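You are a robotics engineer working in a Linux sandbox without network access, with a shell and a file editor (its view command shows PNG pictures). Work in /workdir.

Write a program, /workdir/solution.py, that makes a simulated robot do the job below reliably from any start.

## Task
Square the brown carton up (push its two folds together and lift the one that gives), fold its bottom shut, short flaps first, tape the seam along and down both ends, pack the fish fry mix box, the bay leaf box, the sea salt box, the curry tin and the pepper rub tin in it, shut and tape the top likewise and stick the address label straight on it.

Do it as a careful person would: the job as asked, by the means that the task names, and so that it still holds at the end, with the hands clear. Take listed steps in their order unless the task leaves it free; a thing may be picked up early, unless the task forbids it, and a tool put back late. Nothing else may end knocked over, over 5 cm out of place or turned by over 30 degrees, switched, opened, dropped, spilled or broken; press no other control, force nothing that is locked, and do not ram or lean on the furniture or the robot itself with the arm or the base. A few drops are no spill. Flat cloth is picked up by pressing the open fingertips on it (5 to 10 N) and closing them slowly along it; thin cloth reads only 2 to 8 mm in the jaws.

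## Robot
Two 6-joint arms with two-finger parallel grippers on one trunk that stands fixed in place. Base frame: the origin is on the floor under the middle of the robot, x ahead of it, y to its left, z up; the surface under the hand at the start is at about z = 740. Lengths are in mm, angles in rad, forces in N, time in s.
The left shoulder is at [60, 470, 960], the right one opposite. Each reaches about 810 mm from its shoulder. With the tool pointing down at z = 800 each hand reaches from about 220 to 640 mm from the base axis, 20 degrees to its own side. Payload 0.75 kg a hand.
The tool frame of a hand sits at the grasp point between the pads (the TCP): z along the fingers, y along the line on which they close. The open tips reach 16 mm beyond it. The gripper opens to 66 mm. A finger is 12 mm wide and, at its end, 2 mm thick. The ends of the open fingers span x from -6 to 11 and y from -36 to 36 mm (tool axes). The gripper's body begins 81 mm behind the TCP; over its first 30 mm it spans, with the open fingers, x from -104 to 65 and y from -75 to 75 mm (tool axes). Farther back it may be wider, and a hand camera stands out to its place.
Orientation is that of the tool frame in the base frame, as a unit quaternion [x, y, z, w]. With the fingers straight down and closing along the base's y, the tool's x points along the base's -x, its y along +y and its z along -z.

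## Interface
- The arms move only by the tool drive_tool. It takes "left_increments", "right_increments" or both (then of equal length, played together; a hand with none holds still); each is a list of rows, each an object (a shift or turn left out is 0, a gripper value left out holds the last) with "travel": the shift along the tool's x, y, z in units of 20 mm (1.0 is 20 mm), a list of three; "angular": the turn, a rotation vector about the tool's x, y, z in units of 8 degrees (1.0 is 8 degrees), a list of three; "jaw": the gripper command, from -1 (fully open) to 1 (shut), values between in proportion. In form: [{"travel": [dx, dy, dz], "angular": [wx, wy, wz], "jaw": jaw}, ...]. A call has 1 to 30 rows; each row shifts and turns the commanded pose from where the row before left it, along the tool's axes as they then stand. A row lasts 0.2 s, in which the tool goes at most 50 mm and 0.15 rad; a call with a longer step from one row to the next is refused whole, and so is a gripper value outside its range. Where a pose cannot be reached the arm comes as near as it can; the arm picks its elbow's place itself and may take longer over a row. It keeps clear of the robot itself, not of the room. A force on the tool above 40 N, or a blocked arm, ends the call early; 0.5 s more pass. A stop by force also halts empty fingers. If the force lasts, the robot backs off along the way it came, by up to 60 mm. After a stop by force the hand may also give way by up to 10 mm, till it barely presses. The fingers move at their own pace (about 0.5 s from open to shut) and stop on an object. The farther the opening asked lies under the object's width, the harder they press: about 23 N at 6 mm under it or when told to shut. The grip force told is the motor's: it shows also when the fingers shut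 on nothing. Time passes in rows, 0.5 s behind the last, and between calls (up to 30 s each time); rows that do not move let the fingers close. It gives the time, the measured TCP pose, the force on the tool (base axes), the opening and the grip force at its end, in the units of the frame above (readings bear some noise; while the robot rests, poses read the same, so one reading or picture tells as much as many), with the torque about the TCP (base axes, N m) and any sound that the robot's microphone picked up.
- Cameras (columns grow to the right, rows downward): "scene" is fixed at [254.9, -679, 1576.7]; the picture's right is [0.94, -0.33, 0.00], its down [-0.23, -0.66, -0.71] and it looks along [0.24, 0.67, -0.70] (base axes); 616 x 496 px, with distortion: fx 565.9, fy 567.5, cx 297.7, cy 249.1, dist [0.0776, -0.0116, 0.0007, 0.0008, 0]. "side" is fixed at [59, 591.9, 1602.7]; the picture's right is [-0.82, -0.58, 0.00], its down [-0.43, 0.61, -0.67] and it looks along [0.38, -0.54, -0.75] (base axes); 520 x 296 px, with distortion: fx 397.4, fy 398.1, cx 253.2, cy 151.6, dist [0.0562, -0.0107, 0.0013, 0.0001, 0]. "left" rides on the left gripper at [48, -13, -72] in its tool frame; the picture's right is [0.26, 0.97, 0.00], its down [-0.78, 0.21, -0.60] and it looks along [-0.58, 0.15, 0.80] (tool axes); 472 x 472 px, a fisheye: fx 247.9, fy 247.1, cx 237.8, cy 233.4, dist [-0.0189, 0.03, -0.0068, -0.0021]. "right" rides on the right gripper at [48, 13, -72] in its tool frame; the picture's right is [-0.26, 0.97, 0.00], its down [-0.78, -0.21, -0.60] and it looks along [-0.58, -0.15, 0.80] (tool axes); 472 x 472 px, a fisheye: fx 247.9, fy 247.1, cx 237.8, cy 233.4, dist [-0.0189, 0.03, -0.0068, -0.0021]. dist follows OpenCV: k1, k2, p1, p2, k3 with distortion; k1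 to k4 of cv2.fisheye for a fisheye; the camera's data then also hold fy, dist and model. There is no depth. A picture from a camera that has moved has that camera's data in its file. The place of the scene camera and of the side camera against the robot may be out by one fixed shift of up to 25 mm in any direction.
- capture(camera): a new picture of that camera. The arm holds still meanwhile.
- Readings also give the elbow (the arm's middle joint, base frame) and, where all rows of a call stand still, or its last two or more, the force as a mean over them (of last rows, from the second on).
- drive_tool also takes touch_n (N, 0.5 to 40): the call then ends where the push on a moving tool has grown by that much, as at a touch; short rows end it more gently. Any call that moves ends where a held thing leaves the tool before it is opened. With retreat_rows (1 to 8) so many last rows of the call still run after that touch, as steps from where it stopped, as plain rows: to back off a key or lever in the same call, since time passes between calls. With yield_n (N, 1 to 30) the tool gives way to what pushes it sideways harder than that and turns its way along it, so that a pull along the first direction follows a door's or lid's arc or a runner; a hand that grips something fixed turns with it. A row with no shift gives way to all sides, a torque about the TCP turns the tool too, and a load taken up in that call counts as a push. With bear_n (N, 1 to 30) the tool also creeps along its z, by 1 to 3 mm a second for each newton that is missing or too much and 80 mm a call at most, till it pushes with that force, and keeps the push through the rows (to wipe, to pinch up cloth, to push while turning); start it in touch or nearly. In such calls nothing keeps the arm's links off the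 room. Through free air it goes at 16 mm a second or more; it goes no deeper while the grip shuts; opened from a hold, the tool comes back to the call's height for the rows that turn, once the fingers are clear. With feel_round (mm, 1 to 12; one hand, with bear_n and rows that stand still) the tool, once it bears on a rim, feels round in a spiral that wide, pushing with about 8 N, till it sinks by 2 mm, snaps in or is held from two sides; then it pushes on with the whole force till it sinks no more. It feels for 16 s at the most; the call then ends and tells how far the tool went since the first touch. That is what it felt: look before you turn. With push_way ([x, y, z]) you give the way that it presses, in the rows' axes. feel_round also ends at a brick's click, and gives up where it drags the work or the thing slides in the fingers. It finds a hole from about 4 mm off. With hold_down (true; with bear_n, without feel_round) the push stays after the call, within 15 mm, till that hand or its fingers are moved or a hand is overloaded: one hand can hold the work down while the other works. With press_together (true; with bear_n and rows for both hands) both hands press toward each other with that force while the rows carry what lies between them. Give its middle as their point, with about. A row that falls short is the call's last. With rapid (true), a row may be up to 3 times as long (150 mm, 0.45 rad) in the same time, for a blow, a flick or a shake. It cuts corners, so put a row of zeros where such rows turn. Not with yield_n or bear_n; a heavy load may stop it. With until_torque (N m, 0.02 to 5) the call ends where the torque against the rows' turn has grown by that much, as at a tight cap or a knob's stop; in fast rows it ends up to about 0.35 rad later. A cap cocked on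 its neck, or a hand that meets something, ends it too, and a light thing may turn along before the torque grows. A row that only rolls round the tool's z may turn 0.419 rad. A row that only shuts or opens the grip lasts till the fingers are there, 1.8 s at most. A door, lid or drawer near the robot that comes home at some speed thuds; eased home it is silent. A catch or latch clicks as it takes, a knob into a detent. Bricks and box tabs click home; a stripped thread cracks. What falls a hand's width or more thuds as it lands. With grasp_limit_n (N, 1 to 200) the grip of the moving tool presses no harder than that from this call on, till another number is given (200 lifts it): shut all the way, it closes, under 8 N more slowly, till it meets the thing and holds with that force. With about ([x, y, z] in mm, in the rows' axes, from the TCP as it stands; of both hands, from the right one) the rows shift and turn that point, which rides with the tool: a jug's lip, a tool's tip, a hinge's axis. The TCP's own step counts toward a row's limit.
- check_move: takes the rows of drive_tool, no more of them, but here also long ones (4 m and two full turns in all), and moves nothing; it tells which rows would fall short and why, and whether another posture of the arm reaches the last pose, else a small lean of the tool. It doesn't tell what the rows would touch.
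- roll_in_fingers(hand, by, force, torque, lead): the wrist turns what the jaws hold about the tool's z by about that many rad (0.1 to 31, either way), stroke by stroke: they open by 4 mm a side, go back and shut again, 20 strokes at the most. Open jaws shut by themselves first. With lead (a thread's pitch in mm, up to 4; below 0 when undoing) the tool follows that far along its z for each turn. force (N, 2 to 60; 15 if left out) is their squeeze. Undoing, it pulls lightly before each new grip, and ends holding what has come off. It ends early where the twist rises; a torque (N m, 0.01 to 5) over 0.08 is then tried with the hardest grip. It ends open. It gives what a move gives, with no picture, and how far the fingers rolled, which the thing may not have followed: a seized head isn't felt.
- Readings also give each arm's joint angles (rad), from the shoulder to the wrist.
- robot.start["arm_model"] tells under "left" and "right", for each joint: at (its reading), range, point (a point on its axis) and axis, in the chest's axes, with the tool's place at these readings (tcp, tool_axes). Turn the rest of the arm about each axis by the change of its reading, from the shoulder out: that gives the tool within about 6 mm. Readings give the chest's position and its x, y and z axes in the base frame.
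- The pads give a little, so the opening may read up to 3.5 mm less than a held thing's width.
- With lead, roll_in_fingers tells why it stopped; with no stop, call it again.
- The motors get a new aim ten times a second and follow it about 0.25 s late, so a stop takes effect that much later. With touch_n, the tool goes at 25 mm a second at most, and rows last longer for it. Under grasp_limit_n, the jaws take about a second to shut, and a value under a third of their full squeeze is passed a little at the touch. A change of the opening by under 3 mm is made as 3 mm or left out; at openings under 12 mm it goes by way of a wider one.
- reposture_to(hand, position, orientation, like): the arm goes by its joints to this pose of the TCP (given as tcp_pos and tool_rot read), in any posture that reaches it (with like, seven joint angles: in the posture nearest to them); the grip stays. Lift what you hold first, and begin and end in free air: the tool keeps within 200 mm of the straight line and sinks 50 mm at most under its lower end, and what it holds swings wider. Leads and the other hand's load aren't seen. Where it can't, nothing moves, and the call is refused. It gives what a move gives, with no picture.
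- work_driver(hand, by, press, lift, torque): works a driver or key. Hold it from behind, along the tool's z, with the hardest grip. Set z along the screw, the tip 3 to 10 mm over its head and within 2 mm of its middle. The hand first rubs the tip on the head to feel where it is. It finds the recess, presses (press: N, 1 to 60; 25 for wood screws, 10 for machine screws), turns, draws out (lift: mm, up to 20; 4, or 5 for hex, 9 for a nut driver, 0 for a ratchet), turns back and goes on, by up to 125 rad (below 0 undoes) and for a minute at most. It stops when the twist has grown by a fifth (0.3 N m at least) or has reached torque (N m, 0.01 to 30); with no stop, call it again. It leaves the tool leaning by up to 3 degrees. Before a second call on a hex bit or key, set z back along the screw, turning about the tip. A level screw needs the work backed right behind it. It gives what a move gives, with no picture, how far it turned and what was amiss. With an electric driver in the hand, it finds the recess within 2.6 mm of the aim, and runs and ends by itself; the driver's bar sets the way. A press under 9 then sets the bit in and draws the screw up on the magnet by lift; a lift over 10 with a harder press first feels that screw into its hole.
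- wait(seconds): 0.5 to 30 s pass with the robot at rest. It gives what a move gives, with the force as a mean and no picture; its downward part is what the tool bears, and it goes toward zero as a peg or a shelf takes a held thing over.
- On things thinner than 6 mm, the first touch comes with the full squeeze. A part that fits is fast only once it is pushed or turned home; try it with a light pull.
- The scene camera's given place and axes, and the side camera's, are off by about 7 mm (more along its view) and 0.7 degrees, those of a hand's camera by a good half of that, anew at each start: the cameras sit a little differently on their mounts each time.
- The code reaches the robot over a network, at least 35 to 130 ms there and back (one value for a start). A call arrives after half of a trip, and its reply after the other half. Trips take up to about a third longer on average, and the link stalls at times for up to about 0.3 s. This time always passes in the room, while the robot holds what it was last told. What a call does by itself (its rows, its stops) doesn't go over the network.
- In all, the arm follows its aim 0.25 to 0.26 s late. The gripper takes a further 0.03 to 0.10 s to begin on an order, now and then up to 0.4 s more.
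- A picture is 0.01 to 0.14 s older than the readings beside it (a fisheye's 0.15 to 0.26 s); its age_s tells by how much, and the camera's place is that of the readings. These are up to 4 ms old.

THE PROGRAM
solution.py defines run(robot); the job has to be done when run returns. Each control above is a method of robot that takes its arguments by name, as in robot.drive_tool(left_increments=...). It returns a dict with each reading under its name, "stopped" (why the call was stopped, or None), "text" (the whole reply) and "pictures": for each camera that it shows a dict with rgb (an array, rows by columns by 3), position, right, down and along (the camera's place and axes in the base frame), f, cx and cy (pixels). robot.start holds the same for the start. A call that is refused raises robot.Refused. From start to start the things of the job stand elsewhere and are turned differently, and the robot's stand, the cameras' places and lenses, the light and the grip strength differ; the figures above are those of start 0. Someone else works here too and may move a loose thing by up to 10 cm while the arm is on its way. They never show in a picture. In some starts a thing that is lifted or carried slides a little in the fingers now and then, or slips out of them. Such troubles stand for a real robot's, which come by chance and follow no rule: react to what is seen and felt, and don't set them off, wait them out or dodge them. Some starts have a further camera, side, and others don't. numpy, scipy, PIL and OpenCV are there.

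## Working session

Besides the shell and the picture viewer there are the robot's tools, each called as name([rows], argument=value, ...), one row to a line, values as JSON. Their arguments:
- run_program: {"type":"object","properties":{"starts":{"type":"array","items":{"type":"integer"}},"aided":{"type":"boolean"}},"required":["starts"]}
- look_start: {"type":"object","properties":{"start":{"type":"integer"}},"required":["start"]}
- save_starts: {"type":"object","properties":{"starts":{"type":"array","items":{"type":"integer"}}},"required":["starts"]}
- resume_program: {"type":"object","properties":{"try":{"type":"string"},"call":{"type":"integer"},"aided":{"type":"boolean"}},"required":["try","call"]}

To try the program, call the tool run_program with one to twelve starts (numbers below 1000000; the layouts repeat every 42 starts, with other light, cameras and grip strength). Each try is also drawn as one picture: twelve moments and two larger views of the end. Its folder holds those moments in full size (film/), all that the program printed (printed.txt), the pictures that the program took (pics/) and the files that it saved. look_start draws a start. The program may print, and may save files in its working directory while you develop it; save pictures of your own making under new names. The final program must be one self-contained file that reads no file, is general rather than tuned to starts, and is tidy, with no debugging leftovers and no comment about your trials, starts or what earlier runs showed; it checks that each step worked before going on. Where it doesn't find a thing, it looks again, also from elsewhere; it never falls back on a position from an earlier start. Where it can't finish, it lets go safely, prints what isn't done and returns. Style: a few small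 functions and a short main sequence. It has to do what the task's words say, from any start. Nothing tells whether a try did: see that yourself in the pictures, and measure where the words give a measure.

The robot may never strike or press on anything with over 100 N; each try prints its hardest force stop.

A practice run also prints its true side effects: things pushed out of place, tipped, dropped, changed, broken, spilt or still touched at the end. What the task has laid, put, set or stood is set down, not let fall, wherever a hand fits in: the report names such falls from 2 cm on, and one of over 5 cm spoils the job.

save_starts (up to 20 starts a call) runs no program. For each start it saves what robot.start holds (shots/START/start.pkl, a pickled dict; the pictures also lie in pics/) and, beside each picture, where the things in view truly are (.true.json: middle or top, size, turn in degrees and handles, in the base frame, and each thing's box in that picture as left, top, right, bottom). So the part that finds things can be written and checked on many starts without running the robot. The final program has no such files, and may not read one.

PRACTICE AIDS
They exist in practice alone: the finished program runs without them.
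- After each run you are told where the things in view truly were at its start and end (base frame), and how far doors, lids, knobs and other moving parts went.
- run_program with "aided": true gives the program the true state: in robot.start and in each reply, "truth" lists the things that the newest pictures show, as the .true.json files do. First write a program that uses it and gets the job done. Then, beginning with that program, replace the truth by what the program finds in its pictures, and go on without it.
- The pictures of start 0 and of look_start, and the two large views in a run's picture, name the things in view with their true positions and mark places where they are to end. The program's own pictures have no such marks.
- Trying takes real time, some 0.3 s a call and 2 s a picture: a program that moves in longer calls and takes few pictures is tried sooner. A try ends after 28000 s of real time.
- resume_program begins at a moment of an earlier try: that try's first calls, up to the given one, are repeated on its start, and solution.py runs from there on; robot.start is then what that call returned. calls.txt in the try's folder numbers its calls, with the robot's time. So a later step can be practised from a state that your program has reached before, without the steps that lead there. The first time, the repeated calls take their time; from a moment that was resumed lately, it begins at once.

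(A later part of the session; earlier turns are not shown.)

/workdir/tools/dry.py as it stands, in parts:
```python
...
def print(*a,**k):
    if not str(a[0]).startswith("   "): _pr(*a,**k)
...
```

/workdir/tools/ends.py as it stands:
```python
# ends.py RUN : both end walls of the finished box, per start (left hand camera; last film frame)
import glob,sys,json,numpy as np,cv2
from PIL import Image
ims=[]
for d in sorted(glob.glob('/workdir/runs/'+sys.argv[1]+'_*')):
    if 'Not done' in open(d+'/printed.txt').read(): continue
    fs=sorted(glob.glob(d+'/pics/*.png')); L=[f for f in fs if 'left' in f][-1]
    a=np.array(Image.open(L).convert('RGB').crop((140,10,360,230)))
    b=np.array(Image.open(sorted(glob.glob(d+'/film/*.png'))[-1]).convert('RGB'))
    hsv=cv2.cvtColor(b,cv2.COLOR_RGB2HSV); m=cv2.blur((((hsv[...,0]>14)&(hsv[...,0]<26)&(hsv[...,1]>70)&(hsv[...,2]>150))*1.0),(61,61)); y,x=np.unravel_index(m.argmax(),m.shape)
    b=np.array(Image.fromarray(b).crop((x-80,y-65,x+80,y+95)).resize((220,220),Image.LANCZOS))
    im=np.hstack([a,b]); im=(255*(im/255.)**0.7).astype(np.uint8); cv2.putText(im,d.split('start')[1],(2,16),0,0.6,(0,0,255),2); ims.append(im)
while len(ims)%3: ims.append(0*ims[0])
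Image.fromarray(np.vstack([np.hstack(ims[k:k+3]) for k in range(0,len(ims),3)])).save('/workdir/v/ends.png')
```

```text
truly, at the end (base frame, mm): brown carton middle [452.0, -34.0, 792.0], turned -40.0 degrees; fish fry mix box middle [412.0, -152.0, 767.0], turned 138.0 degrees; brown carton inside top [397.0, -101.0, 748.0], turned -40.0 degrees; bay leaf box middle [368.0, -18.0, 762.0], turned -36.0 degrees; sea salt box middle [328.0, -80.0, 765.0], turned -40.0 degrees; curry tin middle [434.0, -69.0, 763.0], turned 60.0 degrees; pepper rub tin middle [476.0, -111.0, 767.0], turned 77.0 degrees; address label middle [367.0, -139.0, 845.0], turned 53.0 degrees; brown carton left top flap middle [336.0, -50.0, 839.0], turned to 89.9 degrees (shut 90.0, open 0.0); brown carton left wall middle [303.0, -23.0, 792.0], turned to 90.0 degrees (shut 90.0, open 0.0); brown carton back top flap middle [369.0, -134.0, 843.0], turned to 90.0 degrees (shut 90.0, open 0.0); brown carton front top flap middle [425.0, -67.0, 843.0], turned to 90.2 degrees (shut 90.0, open 0.0); brown carton back wall middle [341.0, -167.0, 792.0], turned to 90.0 degrees (shut 90.0, open 0.0); brown carton right top flap middle [457.0, -151.0, 839.0], turned to 89.9 degrees (shut 90.0, open 0.0); brown carton left bottom flap middle [336.0, -50.0, 745.0], turned to 89.7 degrees (shut 90.0, open 0.0); red tape gun middle [436.0, -391.0, 769.0], turned 5.0 degrees
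truly, parts that move: brown carton back bottom flap turns from 90 (shut) to 0 (open) degrees: 0 at the start, 0 to 90.3 on the way, 90 at the end; brown carton right bottom flap turns from 90 (shut) to 0 (open) degrees: -0 at the start, -0 to 90 on the way, 89.7 at the end; brown carton back wall turns from 90 (shut) to 0 (open) degrees: 178 at the start, 45 to 178 on the way, 90 at the end; brown carton right wall turns from 90 (shut) to 0 (open) degrees: 2 at the start, 2 to 135 on the way, 90 at the end; brown carton front bottom flap turns from 90 (shut) to 0 (open) degrees: 0 at the start, 0 to 90.3 on the way, 90 at the end; brown carton left bottom flap turns from 90 (shut) to 0 (open) degrees: 0 at the start, 0 to 90 on the way, 89.7 at the end; brown carton back top flap turns from 90 (shut) to 0 (open) degrees: 0 at the start, -0.2 to 90.3 on the way, 90 at the end; brown carton right top flap turns from 90 (shut) to 0 (open) degrees: -0 at the start, -0 to 90 on the way, 89.9 at the end
The carton is packed, taped and labelled.

start 344: the program ran to its end; ended at 1081 s after 714 calls; force stops 0; side effects: none; picture: runs/120_start344/film.png
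truly, at the start (base frame, mm): brown carton middle [474.0, -59.0, 742.0], turned -99.0 degrees; fish fry mix box middle [380.0, 268.0, 772.0], turned 127.0 degrees; brown carton inside top [430.0, -52.0, 828.0], turned -99.0 degrees; bay leaf box middle [491.0, 282.0, 767.0], turned 127.0 degrees; sea salt box middle [512.0, 421.0, 769.0], turned 127.0 degrees; curry tin middle [432.0, 369.0, 772.0], turned 124.0 degrees; pepper rub tin middle [571.0, 334.0, 772.0], turned 124.0 degrees; address label middle [736.0, -445.0, 815.0], turned -82.0 degrees; seasoning board middle [459.0, 321.0, 746.0], turned 124.0 degrees; brown carton front bottom flap middle [381.0, -44.0, 742.0], turned to 0.0 degrees (shut 90.0, open 0.0); brown carton left bottom flap middle [391.0, -10.0, 749.0], turned to 0.0 degrees (shut 90.0, open 0.0); brown carton back bottom flap middle [355.0, -212.0, 752.0], turned to 0.0 degrees (shut 90.0, open 0.0); brown carton left wall middle [479.0, -24.0, 749.0], turned to 2.0 degrees (shut 90.0, open 0.0); brown carton right bottom flap middle [354.0, -248.0, 745.0], turned to -0.0 degrees (shut 90.0, open 0.0); brown carton back wall middle [448.0, -227.0, 752.0], turned to 178.0 degrees (shut 90.0, open 0.0); brown carton right wall middle [442.0, -262.0, 745.0], turned to 2.0 degrees (shut 90.0, open 0.0)
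truly, at the end (base frame, mm): brown carton middle [450.0, -33.0, 792.0], turned -40.0 degrees; fish fry mix box middle [412.0, -153.0, 767.0], turned 143.0 degrees; brown carton inside top [394.0, -100.0, 748.0], turned -40.0 degrees; bay leaf box middle [376.0, -28.0, 762.0], turned 139.0 degrees; sea salt box middle [325.0, -83.0, 765.0], turned -39.0 degrees; curry tin middle [433.0, -76.0, 765.0], turned -139.0 degrees; pepper rub tin middle [484.0, -111.0, 767.0], turned 153.0 degrees; address label middle [363.0, -127.0, 845.0], turned 51.0 degrees; brown carton left top flap middle [334.0, -50.0, 839.0], turned to 89.9 degrees (shut 90.0, open 0.0); brown carton left wall middle [301.0, -22.0, 792.0], turned to 89.8 degrees (shut 90.0, open 0.0); brown carton back top flap middle [367.0, -134.0, 843.0], turned to 90.0 degrees (shut 90.0, open 0.0); brown carton front top flap middle [422.0, -66.0, 843.0], turned to 90.2 degrees (shut 90.0, open 0.0); brown carton back wall middle [339.0, -167.0, 792.0], turned to 90.2 degrees (shut 90.0, open 0.0); brown carton right top flap middle [455.0, -151.0, 839.0], turned to 89.9 degrees (shut 90.0, open 0.0); brown carton left bottom flap middle [334.0, -50.0, 745.0], turned to 89.7 degrees (shut 90.0, open 0.0); brown carton back bottom flap middle [367.0, -134.0, 742.0], turned to 90.0 degrees (shut 90.0, open 0.0)
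truly, parts that move: brown carton front bottom flap turns from 90 (shut) to 0 (open) degrees: 0 at the start, 0 to 90.3 on the way, 90 at the end; brown carton left bottom flap turns from 90 (shut) to 0 (open) degrees: 0 at the start, 0 to 90 on the way, 89.7 at the end; brown carton back bottom flap turns from 90 (shut) to 0 (open) degrees: 0 at the start, 0 to 90.3 on the way, 90 at the end; brown carton left wall turns from 90 (shut) to 0 (open) degrees: 2 at the start, 2 to 135 on the way, 89.8 at the end; brown carton right bottom flap turns from 90 (shut) to 0 (open) degrees: -0 at the start, -0 to 90 on the way, 89.7 at the end; brown carton back wall turns from 90 (shut) to 0 (open) degrees: 178 at the start, 45 to 178 on the way, 90.2 at the end; brown carton right wall turns from 90 (shut) to 0 (open) degrees: 2 at the start, 2 to 135 on the way, 89.8 at the end; brown carton right top flap turns from 90 (shut) to 0 (open) degrees: -0 at the start, -0 to 90 on the way, 89.9 at the end
The carton is packed, taped and labelled.

start 355: the program ran to its end; ended at 1110 s after 740 calls; force stops 0; side effects: none; picture: runs/120_start355/film.png
truly, at the start (base frame, mm): brown carton middle [343.0, 149.0, 742.0], turned -67.0 degrees; fish fry mix box middle [622.0, 418.0, 772.0], turned -88.0 degrees; brown carton inside top [302.0, 131.0, 828.0], turned -67.0 degrees; bay leaf box middle [523.0, 469.0, 767.0], turned -88.0 degrees; sea salt box middle [426.0, 368.0, 769.0], turned -88.0 degrees; curry tin middle [521.0, 364.0, 772.0], turned -91.0 degrees; pepper rub tin middle [428.0, 473.0, 772.0], turned -91.0 degrees; address label middle [651.0, -309.0, 815.0], turned -94.0 degrees; brown carton back bottom flap middle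 [324.0, -44.0, 752.0], turned to 0.0 degrees (shut 90.0, open 0.0); brown carton back wall middle [411.0, -7.0, 752.0], turned to 178.0 degrees (shut 90.0, open 0.0); brown carton back top flap middle [497.0, 30.0, 752.0], turned to 0.0 degrees (shut 90.0, open 0.0); brown carton front bottom flap middle [257.0, 112.0, 742.0], turned to 0.0 degrees (shut 90.0, open 0.0); brown carton left bottom flap middle [247.0, 146.0, 749.0], turned to 0.0 degrees (shut 90.0, open 0.0); brown carton left wall middle [330.0, 181.0, 749.0], turned to 2.0 degrees (shut 90.0, open 0.0); brown carton front top flap middle [430.0, 186.0, 742.0], turned to 0.0 degrees (shut 90.0, open 0.0); brown carton left top flap middle [412.0, 217.0, 749.0], turned to 0.0 degrees (shut 90.0, open 0.0)
truly, at the end (base frame, mm): brown carton middle [454.0, 64.0, 792.0], turned -39.0 degrees; fish fry mix box middle [417.0, -56.0, 767.0], turned -40.0 degrees; brown carton inside top [399.0, -3.0, 748.0], turned -39.0 degrees; bay leaf box middle [375.0, 73.0, 762.0], turned 140.0 degrees; sea salt box middle [332.0, 15.0, 765.0], turned -39.0 degrees; curry tin middle [483.0, -18.0, 767.0], turned 166.0 degrees; pepper rub tin middle [438.0, 32.0, 763.0], turned 115.0 degrees; address label middle [365.0, -34.0, 845.0], turned 51.0 degrees; brown carton left top flap middle [338.0, 46.0, 839.0], turned to 89.9 degrees (shut 90.0, open 0.0); brown carton left wall middle [305.0, 74.0, 792.0], turned to 89.8 degrees (shut 90.0, open 0.0); brown carton front top flap middle [427.0, 31.0, 843.0], turned to 90.2 degrees (shut 90.0, open 0.0); brown carton back top flap middle [372.0, -37.0, 843.0], turned to 90.0 degrees (shut 90.0, open 0.0); brown carton back wall middle [344.0, -71.0, 792.0], turned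 to 90.2 degrees (shut 90.0, open 0.0); brown carton left bottom flap middle [338.0, 46.0, 745.0], turned to 89.7 degrees (shut 90.0, open 0.0); brown carton right top flap middle [460.0, -53.0, 839.0], turned to 89.9 degrees (shut 90.0, open 0.0); red tape gun middle [426.0, -266.0, 769.0], turned 12.0 degrees
truly, parts that move: brown carton back bottom flap turns from 90 (shut) to 0 (open) degrees: 0 at the start, 0 to 90.3 on the way, 90 at the end; brown carton back wall turns from 90 (shut) to 0 (open) degrees: 178 at the start, 45 to 178 on the way, 90.2 at the end; brown carton back top flap turns from 90 (shut) to 0 (open) degrees: 0 at the start, -0.1 to 90.3 on the way, 90 at the end; brown carton front bottom flap turns from 90 (shut) to 0 (open) degrees: 0 at the start, 0 to 90.3 on the way, 90 at the end; brown carton left bottom flap turns from 90 (shut) to 0 (open) degrees: 0 at the start, 0 to 90 on the way, 89.7 at the end; brown carton left wall turns from 90 (shut) to 0 (open) degrees: 2 at the start, 2 to 135 on the way, 89.8 at the end; brown carton front top flap turns from 90 (shut) to 0 (open) degrees: 0 at the start, -3.8 to 90.3 on the way, 90.2 at the end; brown carton left top flap turns from 90 (shut) to 0 (open) degrees: 0 at the start, -1.1 to 90 on the way, 89.9 at the end
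Trouble in folding the long bottom flaps: stopped in row 5 (left hand): the arm was blocked (hand on something outside); the commanded pose is now the measured one
The carton is packed, taped and labelled.

start 360: the program ran to its end; ended at 1021 s after 693 calls; force stops 0; side effects: none; picture: runs/120_start360/film.png
truly, at the start (base frame, mm): brown carton middle [445.0, -95.0, 742.0], turned -90.0 degrees; fish fry mix box middle [604.0, 224.0, 772.0], turned -96.0 degrees; brown carton inside top [400.0, -95.0, 828.0], turned -90.0 degrees; bay leaf box middle [513.0, 289.0, 767.0], turned -96.0 degrees; sea salt box middle [403.0, 203.0, 769.0], turned -96.0 degrees; curry tin middle [496.0, 186.0, 772.0], turned -99.0 degrees; pepper rub tin middle [420.0, 306.0, 772.0], turned -99.0 degrees; address label middle [689.0, -480.0, 815.0], turned -90.0 degrees; brown carton left bottom flap middle [355.0, -60.0, 749.0], turned to 0.0 degrees (shut 90.0, open 0.0); brown carton front bottom flap middle [351.0, -95.0, 742.0], turned to 0.0 degrees (shut 90.0, open 0.0); brown carton left wall middle [445.0, -60.0, 749.0], turned to 2.0 degrees (shut 90.0, open 0.0); brown carton back bottom flap middle [351.0, -265.0, 752.0], turned to 0.0 degrees (shut 90.0, open 0.0); seasoning board middle [510.0, 239.0, 746.0], turned -99.0 degrees; brown carton back wall middle [445.0, -265.0, 752.0], turned to 178.0 degrees (shut 90.0, open 0.0); brown carton right bottom flap middle [355.0, -300.0, 745.0], turned to -0.0 degrees (shut 90.0, open 0.0); brown carton left top flap middle [535.0, -60.0, 749.0], turned to 0.0 degrees (shut 90.0, open 0.0)
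truly, at the end (base frame, mm): brown carton middle [451.0, -36.0, 792.0], turned -40.0 degrees; fish fry mix box middle [410.0, -150.0, 767.0], turned -41.0 degrees; brown carton inside top [395.0, -102.0, 748.0], turned -40.0 degrees; bay leaf box middle [373.0, -22.0, 762.0], turned 139.0 degrees; sea salt box middle [326.0, -84.0, 765.0], turned 140.0 degrees; curry tin middle [476.0, -113.0, 767.0], turned -51.0 degrees; pepper rub tin middle [434.0, -65.0, 763.0], turned -6.0 degrees; address label middle [359.0, -132.0, 845.0], turned 51.0 degrees; brown carton left top flap middle [335.0, -52.0, 839.0], turned to 89.9 degrees (shut 90.0, open 0.0); brown carton left wall middle [302.0, -25.0, 792.0], turned to 89.6 degrees (shut 90.0, open 0.0); brown carton back top flap middle [368.0, -136.0, 843.0], turned to 90.1 degrees (shut 90.0, open 0.0); brown carton front top flap middle [423.0, -69.0, 843.0], turned to 90.2 degrees (shut 90.0, open 0.0); brown carton back wall middle [340.0, -170.0, 792.0], turned to 90.4 degrees (shut 90.0, open 0.0); brown carton right top flap middle [456.0, -153.0, 839.0], turned to 89.9 degrees (shut 90.0, open 0.0); brown carton left bottom flap middle [335.0, -52.0, 745.0], turned to 89.7 degrees (shut 90.0, open 0.0); brown carton back bottom flap middle [368.0, -136.0, 742.0], turned to 90.0 degrees (shut 90.0, open 0.0)
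truly, parts that move: brown carton left bottom flap turns from 90 (shut) to 0 (open) degrees: 0 at the start, 0 to 90 on the way, 89.7 at the end; brown carton front bottom flap turns from 90 (shut) to 0 (open) degrees: 0 at the start, 0 to 90.3 on the way, 90 at the end; brown carton left wall turns from 90 (shut) to 0 (open) degrees: 2 at the start, 2 to 135 on the way, 89.6 at the end; brown carton back bottom flap turns from 90 (shut) to 0 (open) degrees: 0 at the start, 0 to 90.3 on the way, 90 at the end; brown carton back wall turns from 90 (shut) to 0 (open) degrees: 178 at the start, 45 to 178 on the way, 90.4 at the end; brown carton right bottom flap turns from 90 (shut) to 0 (open) degrees: -0 at the start, -0 to 90 on the way, 89.7 at the end; brown carton left top flap turns from 90 (shut) to 0 (open) degrees: 0 at the start, -1 to 90 on the way, 89.9 at the end; brown carton right wall turns from 90 (shut) to 0 (open) degrees: 2 at the start, 2 to 135 on the way, 89.6 at the end
The carton is packed, taped and labelled.

start 365: the program ran to its end; ended at 1023 s after 707 calls; force stops 0; side effects: none; picture: runs/120_start365/film.png
truly, at the start (base frame, mm): brown carton middle [409.0, -17.0, 742.0], turned -92.0 degrees; fish fry mix box middle [386.0, 238.0, 772.0], turned 113.0 degrees; brown carton inside top [364.0, -16.0, 828.0], turned -92.0 degrees; bay leaf box middle [497.0, 226.0, 767.0], turned 113.0 degrees; sea salt box middle [551.0, 355.0, 769.0], turned 113.0 degrees; curry tin middle [461.0, 324.0, 772.0], turned 110.0 degrees; pepper rub tin middle [587.0, 257.0, 772.0], turned 110.0 degrees; address label middle [653.0, -472.0, 815.0], turned -76.0 degrees; seasoning board middle [475.0, 271.0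, 746.0], turned 110.0 degrees; brown carton back bottom flap middle [310.0, -184.0, 752.0], turned to 0.0 degrees (shut 90.0, open 0.0); brown carton front bottom flap middle [315.0, -14.0, 742.0], turned to 0.0 degrees (shut 90.0, open 0.0); brown carton left bottom flap middle [320.0, 21.0, 749.0], turned to 0.0 degrees (shut 90.0, open 0.0); brown carton right bottom flap middle [313.0, -219.0, 745.0], turned to -0.0 degrees (shut 90.0, open 0.0); brown carton back wall middle [404.0, -187.0, 752.0], turned to 178.0 degrees (shut 90.0, open 0.0); brown carton left wall middle [410.0, 18.0, 749.0], turned to 2.0 degrees (shut 90.0, open 0.0); brown carton right wall middle [402.0, -222.0, 745.0], turned to 2.0 degrees (shut 90.0, open 0.0)
truly, at the end (base frame, mm): brown carton middle [446.0, -37.0, 792.0], turned -39.0 degrees; fish fry mix box middle [408.0, -157.0, 767.0], turned 139.0 degrees; brown carton inside top [391.0, -105.0, 748.0], turned -39.0 degrees; bay leaf box middle [366.0, -31.0, 762.0], turned -38.0 degrees; sea salt box middle [322.0, -89.0, 765.0], turned -36.0 degrees; curry tin middle [424.0, -69.0, 763.0], turned 11.0 degrees; pepper rub tin middle [475.0, -116.0, 767.0], turned 43.0 degrees; address label middle [360.0, -132.0, 845.0], turned 52.0 degrees; brown carton left top flap middle [331.0, -56.0, 839.0], turned to 89.9 degrees (shut 90.0, open 0.0); brown carton left wall middle [297.0, -29.0, 792.0], turned to 89.6 degrees (shut 90.0, open 0.0); brown carton back top flap middle [365.0, -139.0, 843.0], turned to 89.9 degrees (shut 90.0, open 0.0); brown carton front top flap middle [419.0, -71.0, 843.0], turned to 90.2 degrees (shut 90.0, open 0.0); brown carton back wall middle [338.0, -173.0, 792.0], turned to 90.4 degrees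 (shut 90.0, open 0.0); brown carton right top flap middle [453.0, -155.0, 839.0], turned to 89.9 degrees (shut 90.0, open 0.0); brown carton left bottom flap middle [331.0, -56.0, 745.0], turned to 89.7 degrees (shut 90.0, open 0.0); red tape gun middle [419.0, -415.0, 769.0], turned 4.0 degrees
truly, parts that move: brown carton back bottom flap turns from 90 (shut) to 0 (open) degrees: 0 at the start, 0 to 90.3 on the way, 90 at the end; brown carton front bottom flap turns from 90 (shut) to 0 (open) degrees: 0 at the start, 0 to 90.3 on the way, 90 at the end; brown carton left bottom flap turns from 90 (shut) to 0 (open) degrees: 0 at the start, 0 to 90 on the way, 89.7 at the end; brown carton right bottom flap turns from 90 (shut) to 0 (open) degrees: -0 at the start, -0 to 90 on the way, 89.7 at the end; brown carton back wall turns from 90 (shut) to 0 (open) degrees: 178 at the start, 45 to 178 on the way, 90.4 at the end; brown carton left wall turns from 90 (shut) to 0 (open) degrees: 2 at the start, 2 to 135 on the way, 89.6 at the end; brown carton right wall turns from 90 (shut) to 0 (open) degrees: 2 at the start, 2 to 135 on the way, 89.6 at the end; brown carton back top flap turns from 90 (shut) to 0 (open) degrees: 0 at the start, -0.5 to 90.3 on the way, 89.9 at the end
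Trouble in packing item 1: the pepper rub tin is not where it was seen
The carton is packed, taped and labelled.

start 369: the program ran to its end; ended at 1021 s after 699 calls; force stops 0; side effects: none; picture: runs/120_start369/film.png
truly, at the start (base frame, mm): brown carton middle [407.0, 74.0, 742.0], turned -95.0 degrees; fish fry mix box middle [376.0, 366.0, 772.0], turned 101.0 degrees; brown carton inside top [363.0, 78.0, 828.0], turned -95.0 degrees; bay leaf box middle [482.0, 331.0, 767.0], turned 101.0 degrees; sea salt box middle [561.0, 447.0, 769.0], turned 101.0 degrees; curry tin middle [467.0, 435.0, 772.0], turned 98.0 degrees; pepper rub tin middle [576.0, 343.0, 772.0], turned 98.0 degrees; address label middle [628.0, -320.0, 815.0], turned -93.0 degrees; brown carton back bottom flap middle [299.0, -87.0, 752.0], turned to 0.0 degrees (shut 90.0, open 0.0); seasoning board middle [470.0, 380.0, 746.0], turned 98.0 degrees; brown carton back wall middle [392.0, -95.0, 752.0], turned to 178.0 degrees (shut 90.0, open 0.0); brown carton left bottom flap middle [320.0, 117.0, 749.0], turned to 0.0 degrees (shut 90.0, open 0.0); brown carton front bottom flap middle [313.0, 82.0, 742.0], turned to 0.0 degrees (shut 90.0, open 0.0); brown carton left wall middle [410.0, 109.0, 749.0], turned to 2.0 degrees (shut 90.0, open 0.0); brown carton back top flap middle [486.0, -103.0, 752.0], turned to 0.0 degrees (shut 90.0, open 0.0); brown carton left top flap middle [500.0, 102.0, 749.0], turned to 0.0 degrees (shut 90.0, open 0.0)
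truly, at the end (base frame, mm): brown carton middle [453.0, -36.0, 792.0], turned -40.0 degrees; fish fry mix box middle [413.0, -162.0, 767.0], turned -41.0 degrees; brown carton inside top [398.0, -103.0, 748.0], turned -40.0 degrees; bay leaf box middle [379.0, -30.0, 762.0], turned 139.0 degrees; sea salt box middle [332.0, -90.0, 765.0], turned -40.0 degrees; curry tin middle [434.0, -75.0, 763.0], turned 10.0 degrees; pepper rub tin middle [482.0, -120.0, 767.0], turned 11.0 degrees; address label middle [370.0, -127.0, 845.0], turned 49.0 degrees; brown carton left top flap middle [338.0, -53.0, 839.0], turned to 89.9 degrees (shut 90.0, open 0.0); brown carton left wall middle [304.0, -25.0, 792.0], turned to 89.7 degrees (shut 90.0, open 0.0); brown carton back top flap middle [371.0, -137.0, 843.0], turned to 90.0 degrees (shut 90.0, open 0.0); brown carton front top flap middle [426.0, -69.0, 843.0], turned to 90.2 degrees (shut 90.0, open 0.0); brown carton back wall middle [343.0, -170.0, 792.0], turned to 90.3 degrees (shut 90.0, open 0.0); brown carton right top flap middle [459.0, -153.0, 839.0], turned to 89.9 degrees (shut 90.0, open 0.0); brown carton left bottom flap middle [338.0, -53.0, 745.0], turned to 89.7 degrees (shut 90.0, open 0.0); red tape gun middle [415.0, -372.0, 769.0], turned -10.0 degrees
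truly, parts that move: brown carton back bottom flap turns from 90 (shut) to 0 (open) degrees: 0 at the start, 0 to 90.3 on the way, 90 at the end; brown carton back wall turns from 90 (shut) to 0 (open) degrees: 178 at the start, 45 to 178 on the way, 90.3 at the end; brown carton left bottom flap turns from 90 (shut) to 0 (open) degrees: 0 at the start, 0 to 90 on the way, 89.7 at the end; brown carton front bottom flap turns from 90 (shut) to 0 (open) degrees: 0 at the start, 0 to 90.3 on the way, 90 at the end; brown carton left wall turns from 90 (shut) to 0 (open) degrees: 2 at the start, 2 to 135 on the way, 89.7 at the end; brown carton back top flap turns from 90 (shut) to 0 (open) degrees: 0 at the start, -1.3 to 90.3 on the way, 90 at the end; brown carton left top flap turns from 90 (shut) to 0 (open) degrees: 0 at the start, -0.9 to 90.3 on the way, 89.9 at the end; brown carton front top flap turns from 90 (shut) to 0 (open) degrees: 0 at the start, -3.1 to 90.3 on the way, 90.2 at the end
Trouble in packing item 2: the curry tin is not where it was seen
The carton is packed, taped and labelled.

start 372: the program ran to its end; ended at 1052 s after 699 calls; force stops 0; side effects: none; picture: runs/120_start372/film.png
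truly, at the start (base frame, mm): brown carton middle [445.0, -45.0, 742.0], turned -90.0 degrees; fish fry mix box middle [566.0, 247.0, 772.0], turned -123.0 degrees; brown carton inside top [400.0, -45.0, 828.0], turned -90.0 degrees; bay leaf box middle [514.0, 346.0, 767.0], turned -123.0 degrees; sea salt box middle [377.0, 317.0, 769.0], turned -123.0 degrees; curry tin middle [453.0, 260.0, 772.0], turned -126.0 degrees; pepper rub tin middle [438.0, 402.0, 772.0], turned -126.0 degrees; address label middle [689.0, -430.0, 815.0], turned -90.0 degrees; brown carton front bottom flap middle [351.0, -45.0, 742.0], turned to 0.0 degrees (shut 90.0, open 0.0); brown carton left bottom flap middle [355.0, -10.0, 749.0], turned to 0.0 degrees (shut 90.0, open 0.0); seasoning board middle [489.0, 302.0, 746.0], turned -126.0 degrees; brown carton back bottom flap middle [351.0, -215.0, 752.0], turned to 0.0 degrees (shut 90.0, open 0.0); brown carton right bottom flap middle [355.0, -250.0, 745.0], turned to -0.0 degrees (shut 90.0, open 0.0); brown carton left wall middle [445.0, -10.0, 749.0], turned to 2.0 degrees (shut 90.0, open 0.0); brown carton back wall middle [445.0, -215.0, 752.0], turned to 178.0 degrees (shut 90.0, open 0.0); brown carton right wall middle [445.0, -250.0, 745.0], turned to 2.0 degrees (shut 90.0, open 0.0)
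truly, at the end (base frame, mm): brown carton middle [448.0, -31.0, 792.0], turned -39.0 degrees; fish fry mix box middle [414.0, -155.0, 767.0], turned 140.0 degrees; brown carton inside top [394.0, -99.0, 748.0], turned -39.0 degrees; bay leaf box middle [372.0, -26.0, 762.0], turned 140.0 degrees; sea salt box middle [328.0, -89.0, 765.0], turned 143.0 degrees; curry tin middle [480.0, -111.0, 767.0], turned -65.0 degrees; pepper rub tin middle [434.0, -67.0, 765.0], turned 106.0 degrees; address label middle [360.0, -128.0, 845.0], turned 53.0 degrees; brown carton left top flap middle [333.0, -50.0, 839.0], turned to 89.9 degrees (shut 90.0, open 0.0); brown carton left wall middle [299.0, -23.0, 792.0], turned to 89.4 degrees (shut 90.0, open 0.0); brown carton back top flap middle [368.0, -134.0, 843.0], turned to 90.1 degrees (shut 90.0, open 0.0); brown carton front top flap middle [421.0, -65.0, 843.0], turned to 90.2 degrees (shut 90.0, open 0.0); brown carton back wall middle [341.0, -168.0, 792.0], turned to 90.6 degrees (shut 90.0, open 0.0); brown carton right top flap middle [456.0, -149.0, 839.0], turned to 89.9 degrees (shut 90.0, open 0.0); brown carton left bottom flap middle [333.0, -50.0, 745.0], turned to 89.7 degrees (shut 90.0, open 0.0); brown carton back bottom flap middle [368.0, -134.0, 742.0], turned to 90.0 degrees (shut 90.0, open 0.0)
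truly, parts that move: brown carton front bottom flap turns from 90 (shut) to 0 (open) degrees: 0 at the start, -1.1 to 90.3 on the way, 90 at the end; brown carton left bottom flap turns from 90 (shut) to 0 (open) degrees: 0 at the start, 0 to 90 on the way, 89.7 at the end; brown carton back bottom flap turns from 90 (shut) to 0 (open) degrees: 0 at the start, -0.8 to 90.3 on the way, 90 at the end; brown carton right bottom flap turns from 90 (shut) to 0 (open) degrees: -0 at the start, -0 to 90 on the way, 89.7 at the end; brown carton left wall turns from 90 (shut) to 0 (open) degrees: 2 at the start, 2 to 134.6 on the way, 89.4 at the end; brown carton back wall turns from 90 (shut) to 0 (open) degrees: 178 at the start, 45.4 to 178 on the way, 90.6 at the end; brown carton right wall turns from 90 (shut) to 0 (open) degrees: 2 at the start, 2 to 134.6 on the way, 89.4 at the end; brown carton back top flap turns from 90 (shut) to 0 (open) degrees: 0 at the start, -1.1 to 90.3 on the way, 90.1 at the end
The carton is packed, taped and labelled.
```

```bash
cd /workdir && python3 tools/ends.py 120; python3 tools/wall.py 120; cat tools/seams.py | head -30; cat tools/wall.py; ls v
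```

```text
# seams.py RUN : per start, the best picture of the taped bottom, the far end wall and the top
import glob,sys,numpy as np,cv2
from PIL import Image
sys.path.insert(0,'/workdir/tools')
from cam import load,project
def frame(x,y,z):
    a=np.radians(144); return np.array([x,y,z]),np.array([np.cos(a),np.sin(a),0]),np.array([-np.sin(a),np.cos(a),0])
def crop(p,pts,size=200):
    uv=project(p,pts); c=(uv.min(0)+uv.max(0))/2; r=max(np.ptp(uv,axis=0))*0.62
    return np.array(Image.fromarray(p['rgb']).crop(tuple(int(v) for v in (*(c-r),*(c+r)))).resize((size,size),Image.LANCZOS))
def orange(p,pts):
    uv=project(p,pts); h,w=p['rgb'].shape[:2]
    if (uv<0).any() or (uv[:,0]>=w).any() or (uv[:,1]>=h).any(): return 0
    hsv=cv2.cvtColor(p['rgb'],cv2.COLOR_RGB2HSV)[uv[:,1].astype(int),uv[:,0].astype(int)]
    return ((hsv[:,0]>10)&(hsv[:,0]<28)&(hsv[:,1]>150)&(hsv[:,2]>60)).mean()
rows=[]
for d in sorted(glob.glob('/workdir/runs/'+sys.argv[1]+'_*')):
    fs=sorted(glob.glob(d+'/pics/*.png')); P=[load(f) for f in fs]; n=len(P); tiles=[]
    o,ex,ey=frame(385,-142,float(sys.argv[2]) if len(sys.argv)>2 else 928)
    lane=np.array([o+ex*a+ey*b for a in range(-100,101,10) for b in (-10,0,10)])
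    best=max(P[int(n*.15):int(n*.5)],key=lambda p:orange(p,lane))
    tiles.append(crop(best,np.array([o+ex*a+ey*b+[0,0,c] for a in(-124,124) for b in(-89,89) for c in (0,-70)])))
    o,ex,ey=frame(385,-118,792)
    for s in (-1,1):
        wall=np.array([o+s*ex*124+ey*b+[0,0,c] for b in(-10,0,10) for c in range(-40,41,8)])
        def score(p):
            v=p['position']-wall.mean(0); return orange(p,wall)*max(0,s*ex@v/np.linalg.norm(v))*p['f']/np.linalg.norm(v)
        best=max(P[int(n*.84):],key=score)
        tiles.append(crop(best,np.array([o+s*ex*124+ey*b+[0,0,c] for b in(-89,89) for c in(-52,70)])))
    im=(255*(np.hstack(tiles)/255.)**0.7).astype(np.uint8); cv2.putText(im,d.split('start')[1],(2,16),0,0.6,(0,0,255),2); rows.append(im)
import glob,sys,numpy as np,cv2
from PIL import Image
sys.path.insert(0,'/workdir/tools')
from cam import load,project,rect
exec(open('/workdir/tools/seams.py').read().split('rows=[]')[0].split('from cam import load,project')[1])
ims=[]
for d in sorted(glob.glob('/workdir/runs/'+sys.argv[1]+'_*')):
    fs=sorted(glob.glob(d+'/pics/*.png')); fs=fs[int(len(fs)*.84):]; P=[load(f) for f in fs]
    o,ex,ey=frame(385,-118,792); s=-1
    wall=np.array([o+s*ex*124+ey*b+[0,0,c] for b in(-10,0,10) for c in range(-40,41,8)])
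    def score(p):
        v=p['position']-wall.mean(0); return orange(p,wall)*max(0,s*ex@v/np.linalg.norm(v))*p['f']/np.linalg.norm(v)
    k=int(np.argmax([score(p) for p in P])); p=P[k]
    im=rect(p,o-ex*124,-ey,[0,0,-1],200,170,0.625)
    im=(255*(im/255.)**0.6).astype(np.uint8)
    cv2.putText(im,d.split('start')[1]+' '+fs[k].split('/')[-1][:-4],(2,16),0,0.5,(0,0,255),1); ims.append(im)
while len(ims)%4: ims.append(0*ims[0])
Image.fromarray(np.vstack([np.hstack(ims[k:k+4]) for k in range(0,len(ims),4)])).save('/workdir/v/wall.png')
a.png
b.png
cal.png
end240.png
ends.png
f249.png
idfit.pkl
seams.png
sheet.png
wall.png
```

```bash
cd /workdir && python3 tools/seams.py 120; python3 -c "
from PIL import Image
for n in ('ends','wall','seams'): print(Image.open('/workdir/v/%s.png'%n).size)"
```

```text
(1320, 880)
(1280, 816)
(1200, 1000)Traceback (most recent call last):
  File "/workdir/tools/seams.py", line 29, in <module>
    tiles.append(crop(best,np.array([o+s*ex*124+ey*b+[0,0,c] for b in(-89,89) for c in(-52,70)])))
                 ~~~~^^^^^^^^^^^^^^^^^^^^^^^^^^^^^^^^^^^^^^^^^^^^^^^^^^^^^^^^^^^^^^^^^^^^^^^^^^^^
  File "/workdir/tools/seams.py", line 10, in crop
    return np.array(Image.fromarray(p['rgb']).crop(tuple(int(v) for v in (*(c-r),*(c+r)))).resize((size,size),Image.LANCZOS))
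                    ~~~~~~~~~~~~~~~~~~~~~~~~~~~~~~^^^^^^^^^^^^^^^^^^^^^^^^^^^^^^^^^^^^^^^^
    return self._new(self._crop(self.im, box))
                     ~~~~~~~~~~^^^^^^^^^^^^^^
    _decompression_bomb_check(absolute_values)
    ~~~~~~~~~~~~~~~~~~~~~~~~~^^^^^^^^^^^^^^^^^
    raise DecompressionBombError(msg)
PIL.Image.DecompressionBombError: Image size (94389658441 pixels) exceeds limit of 178956970 pixels, could be decompression bomb DOS attack.
```

View /workdir/v/ends.png

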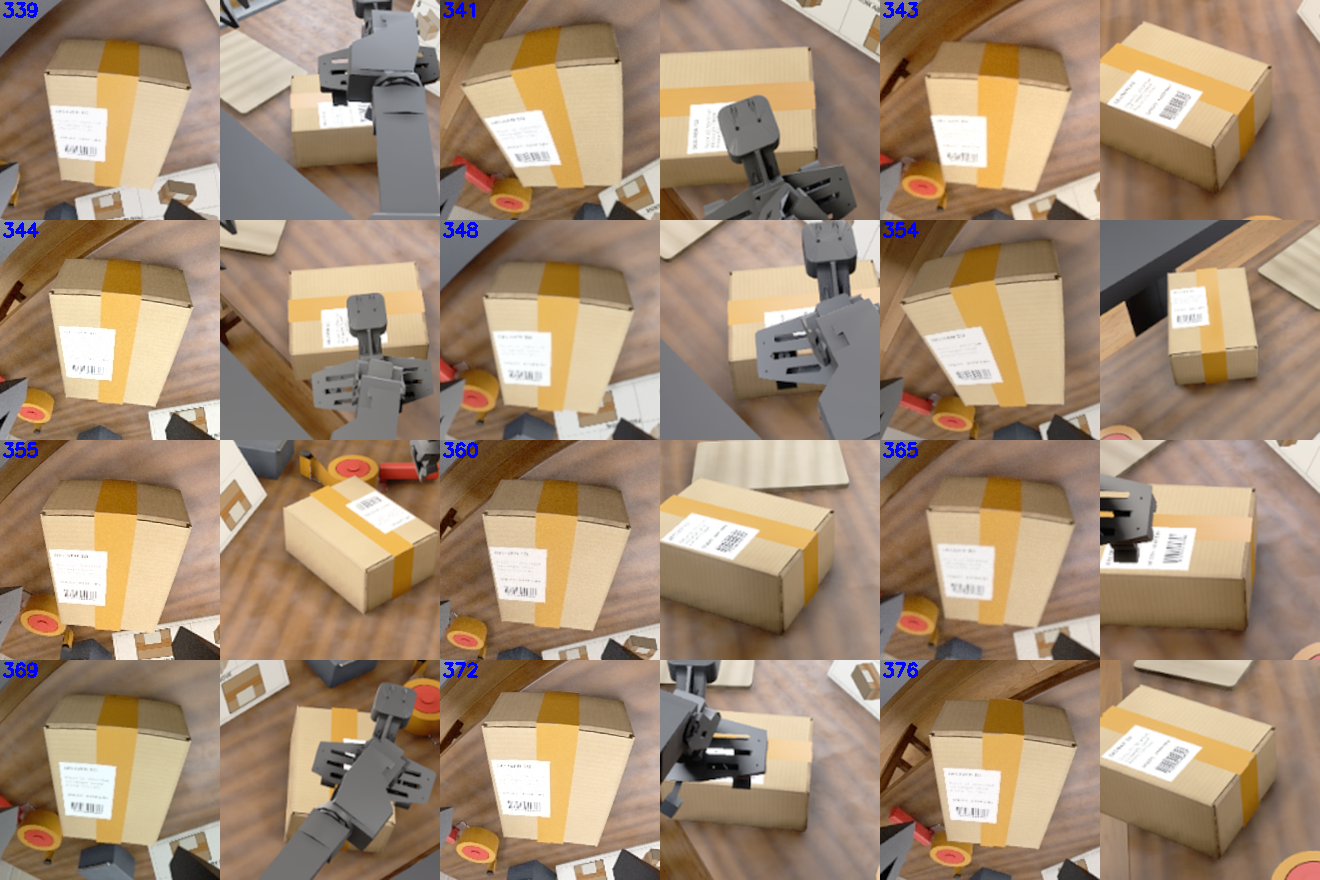

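View /workdir/v/wall.png

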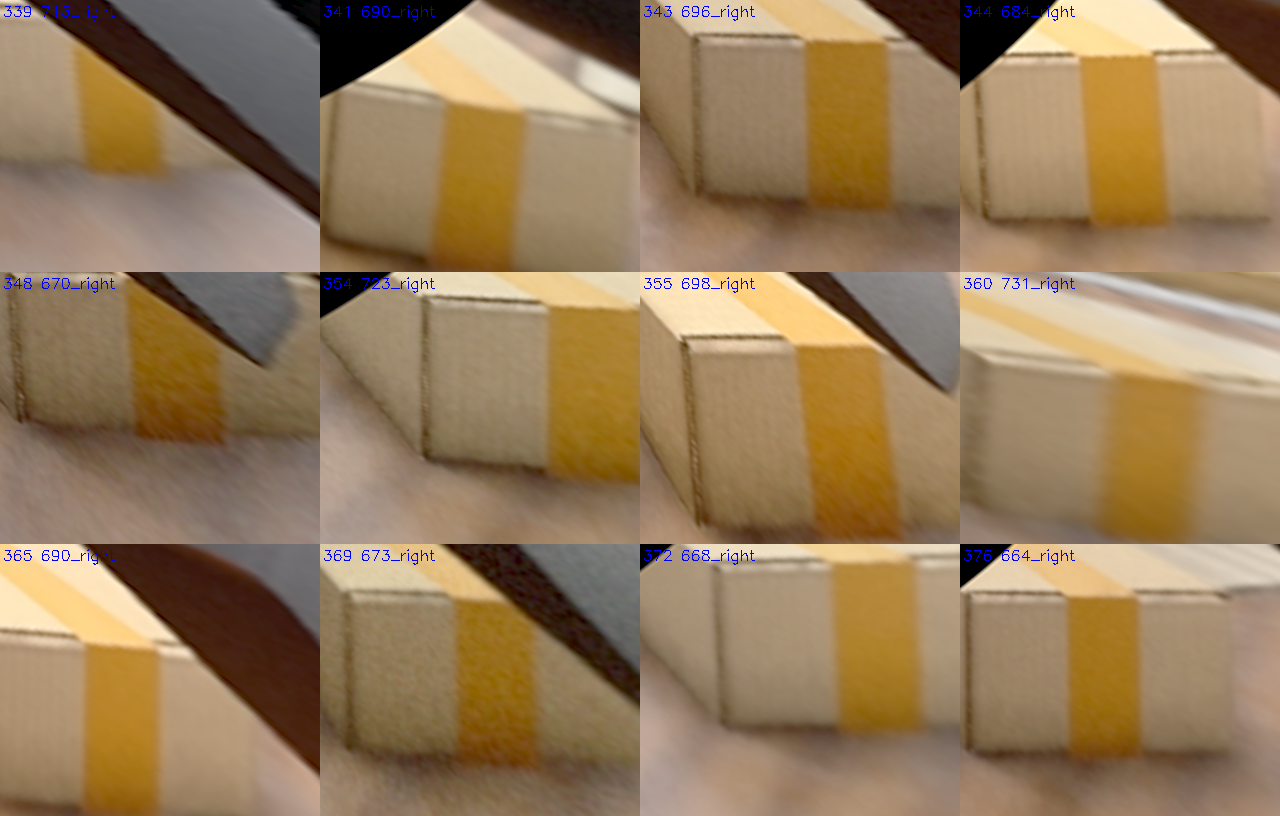

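```bash
cd /workdir; sed -i 's/r=max(np.ptp(uv,axis=0))\*0.62/r=min(400,max(np.ptp(uv,axis=0))*0.62); c=np.clip(c,-500,1000)/' tools/seams.py && python3 tools/seams.py 120; tail -3 tools/seams.py; tail -70 runs/120_start376/calls.txt | head -40 | tr '\n' ';'
```

```text
    im=(255*(np.hstack(tiles)/255.)**0.7).astype(np.uint8); cv2.putText(im,d.split('start')[1],(2,16),0,0.6,(0,0,255),2); rows.append(im)
while len(rows)%2: rows.append(0*rows[0])
Image.fromarray(np.vstack([np.hstack(rows[k:k+2]) for k in range(0,len(rows),2)])).save('/workdir/v/seams.png')
640 918.8 s drive_tool;641 919.6 s drive_tool;642 922.8 s drive_tool;643 924.3 s drive_tool;644 927.3 s drive_tool;645 933.3 s wait;646 934.4 s drive_tool;647 936.6 s drive_tool;648 937.8 s drive_tool;649 939.9 s drive_tool;650 944.6 s drive_tool;651 945.6 s wait;652 945.7 s capture;653 945.8 s capture;654 947.8 s drive_tool;655 948.8 s wait;656 948.9 s capture;657 948.9 s capture;658 954.4 s drive_tool;659 958.2 s drive_tool;660 961.6 s drive_tool;661 965.0 s drive_tool;662 966.3 s drive_tool;663 971.0 s drive_tool;664 972.0 s wait;665 972.0 s capture;666 972.1 s capture;667 974.0 s drive_tool;668 975.0 s wait;669 975.1 s capture;670 975.1 s capture;671 979.0 s drive_tool;672 980.0 s wait;673 980.1 s capture;674 984.5 s drive_tool;675 985.5 s wait;676 985.6 s capture;677 987.8 s drive_tool;678 988.5 s drive_tool;679 989.3 s drive_tool;
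```

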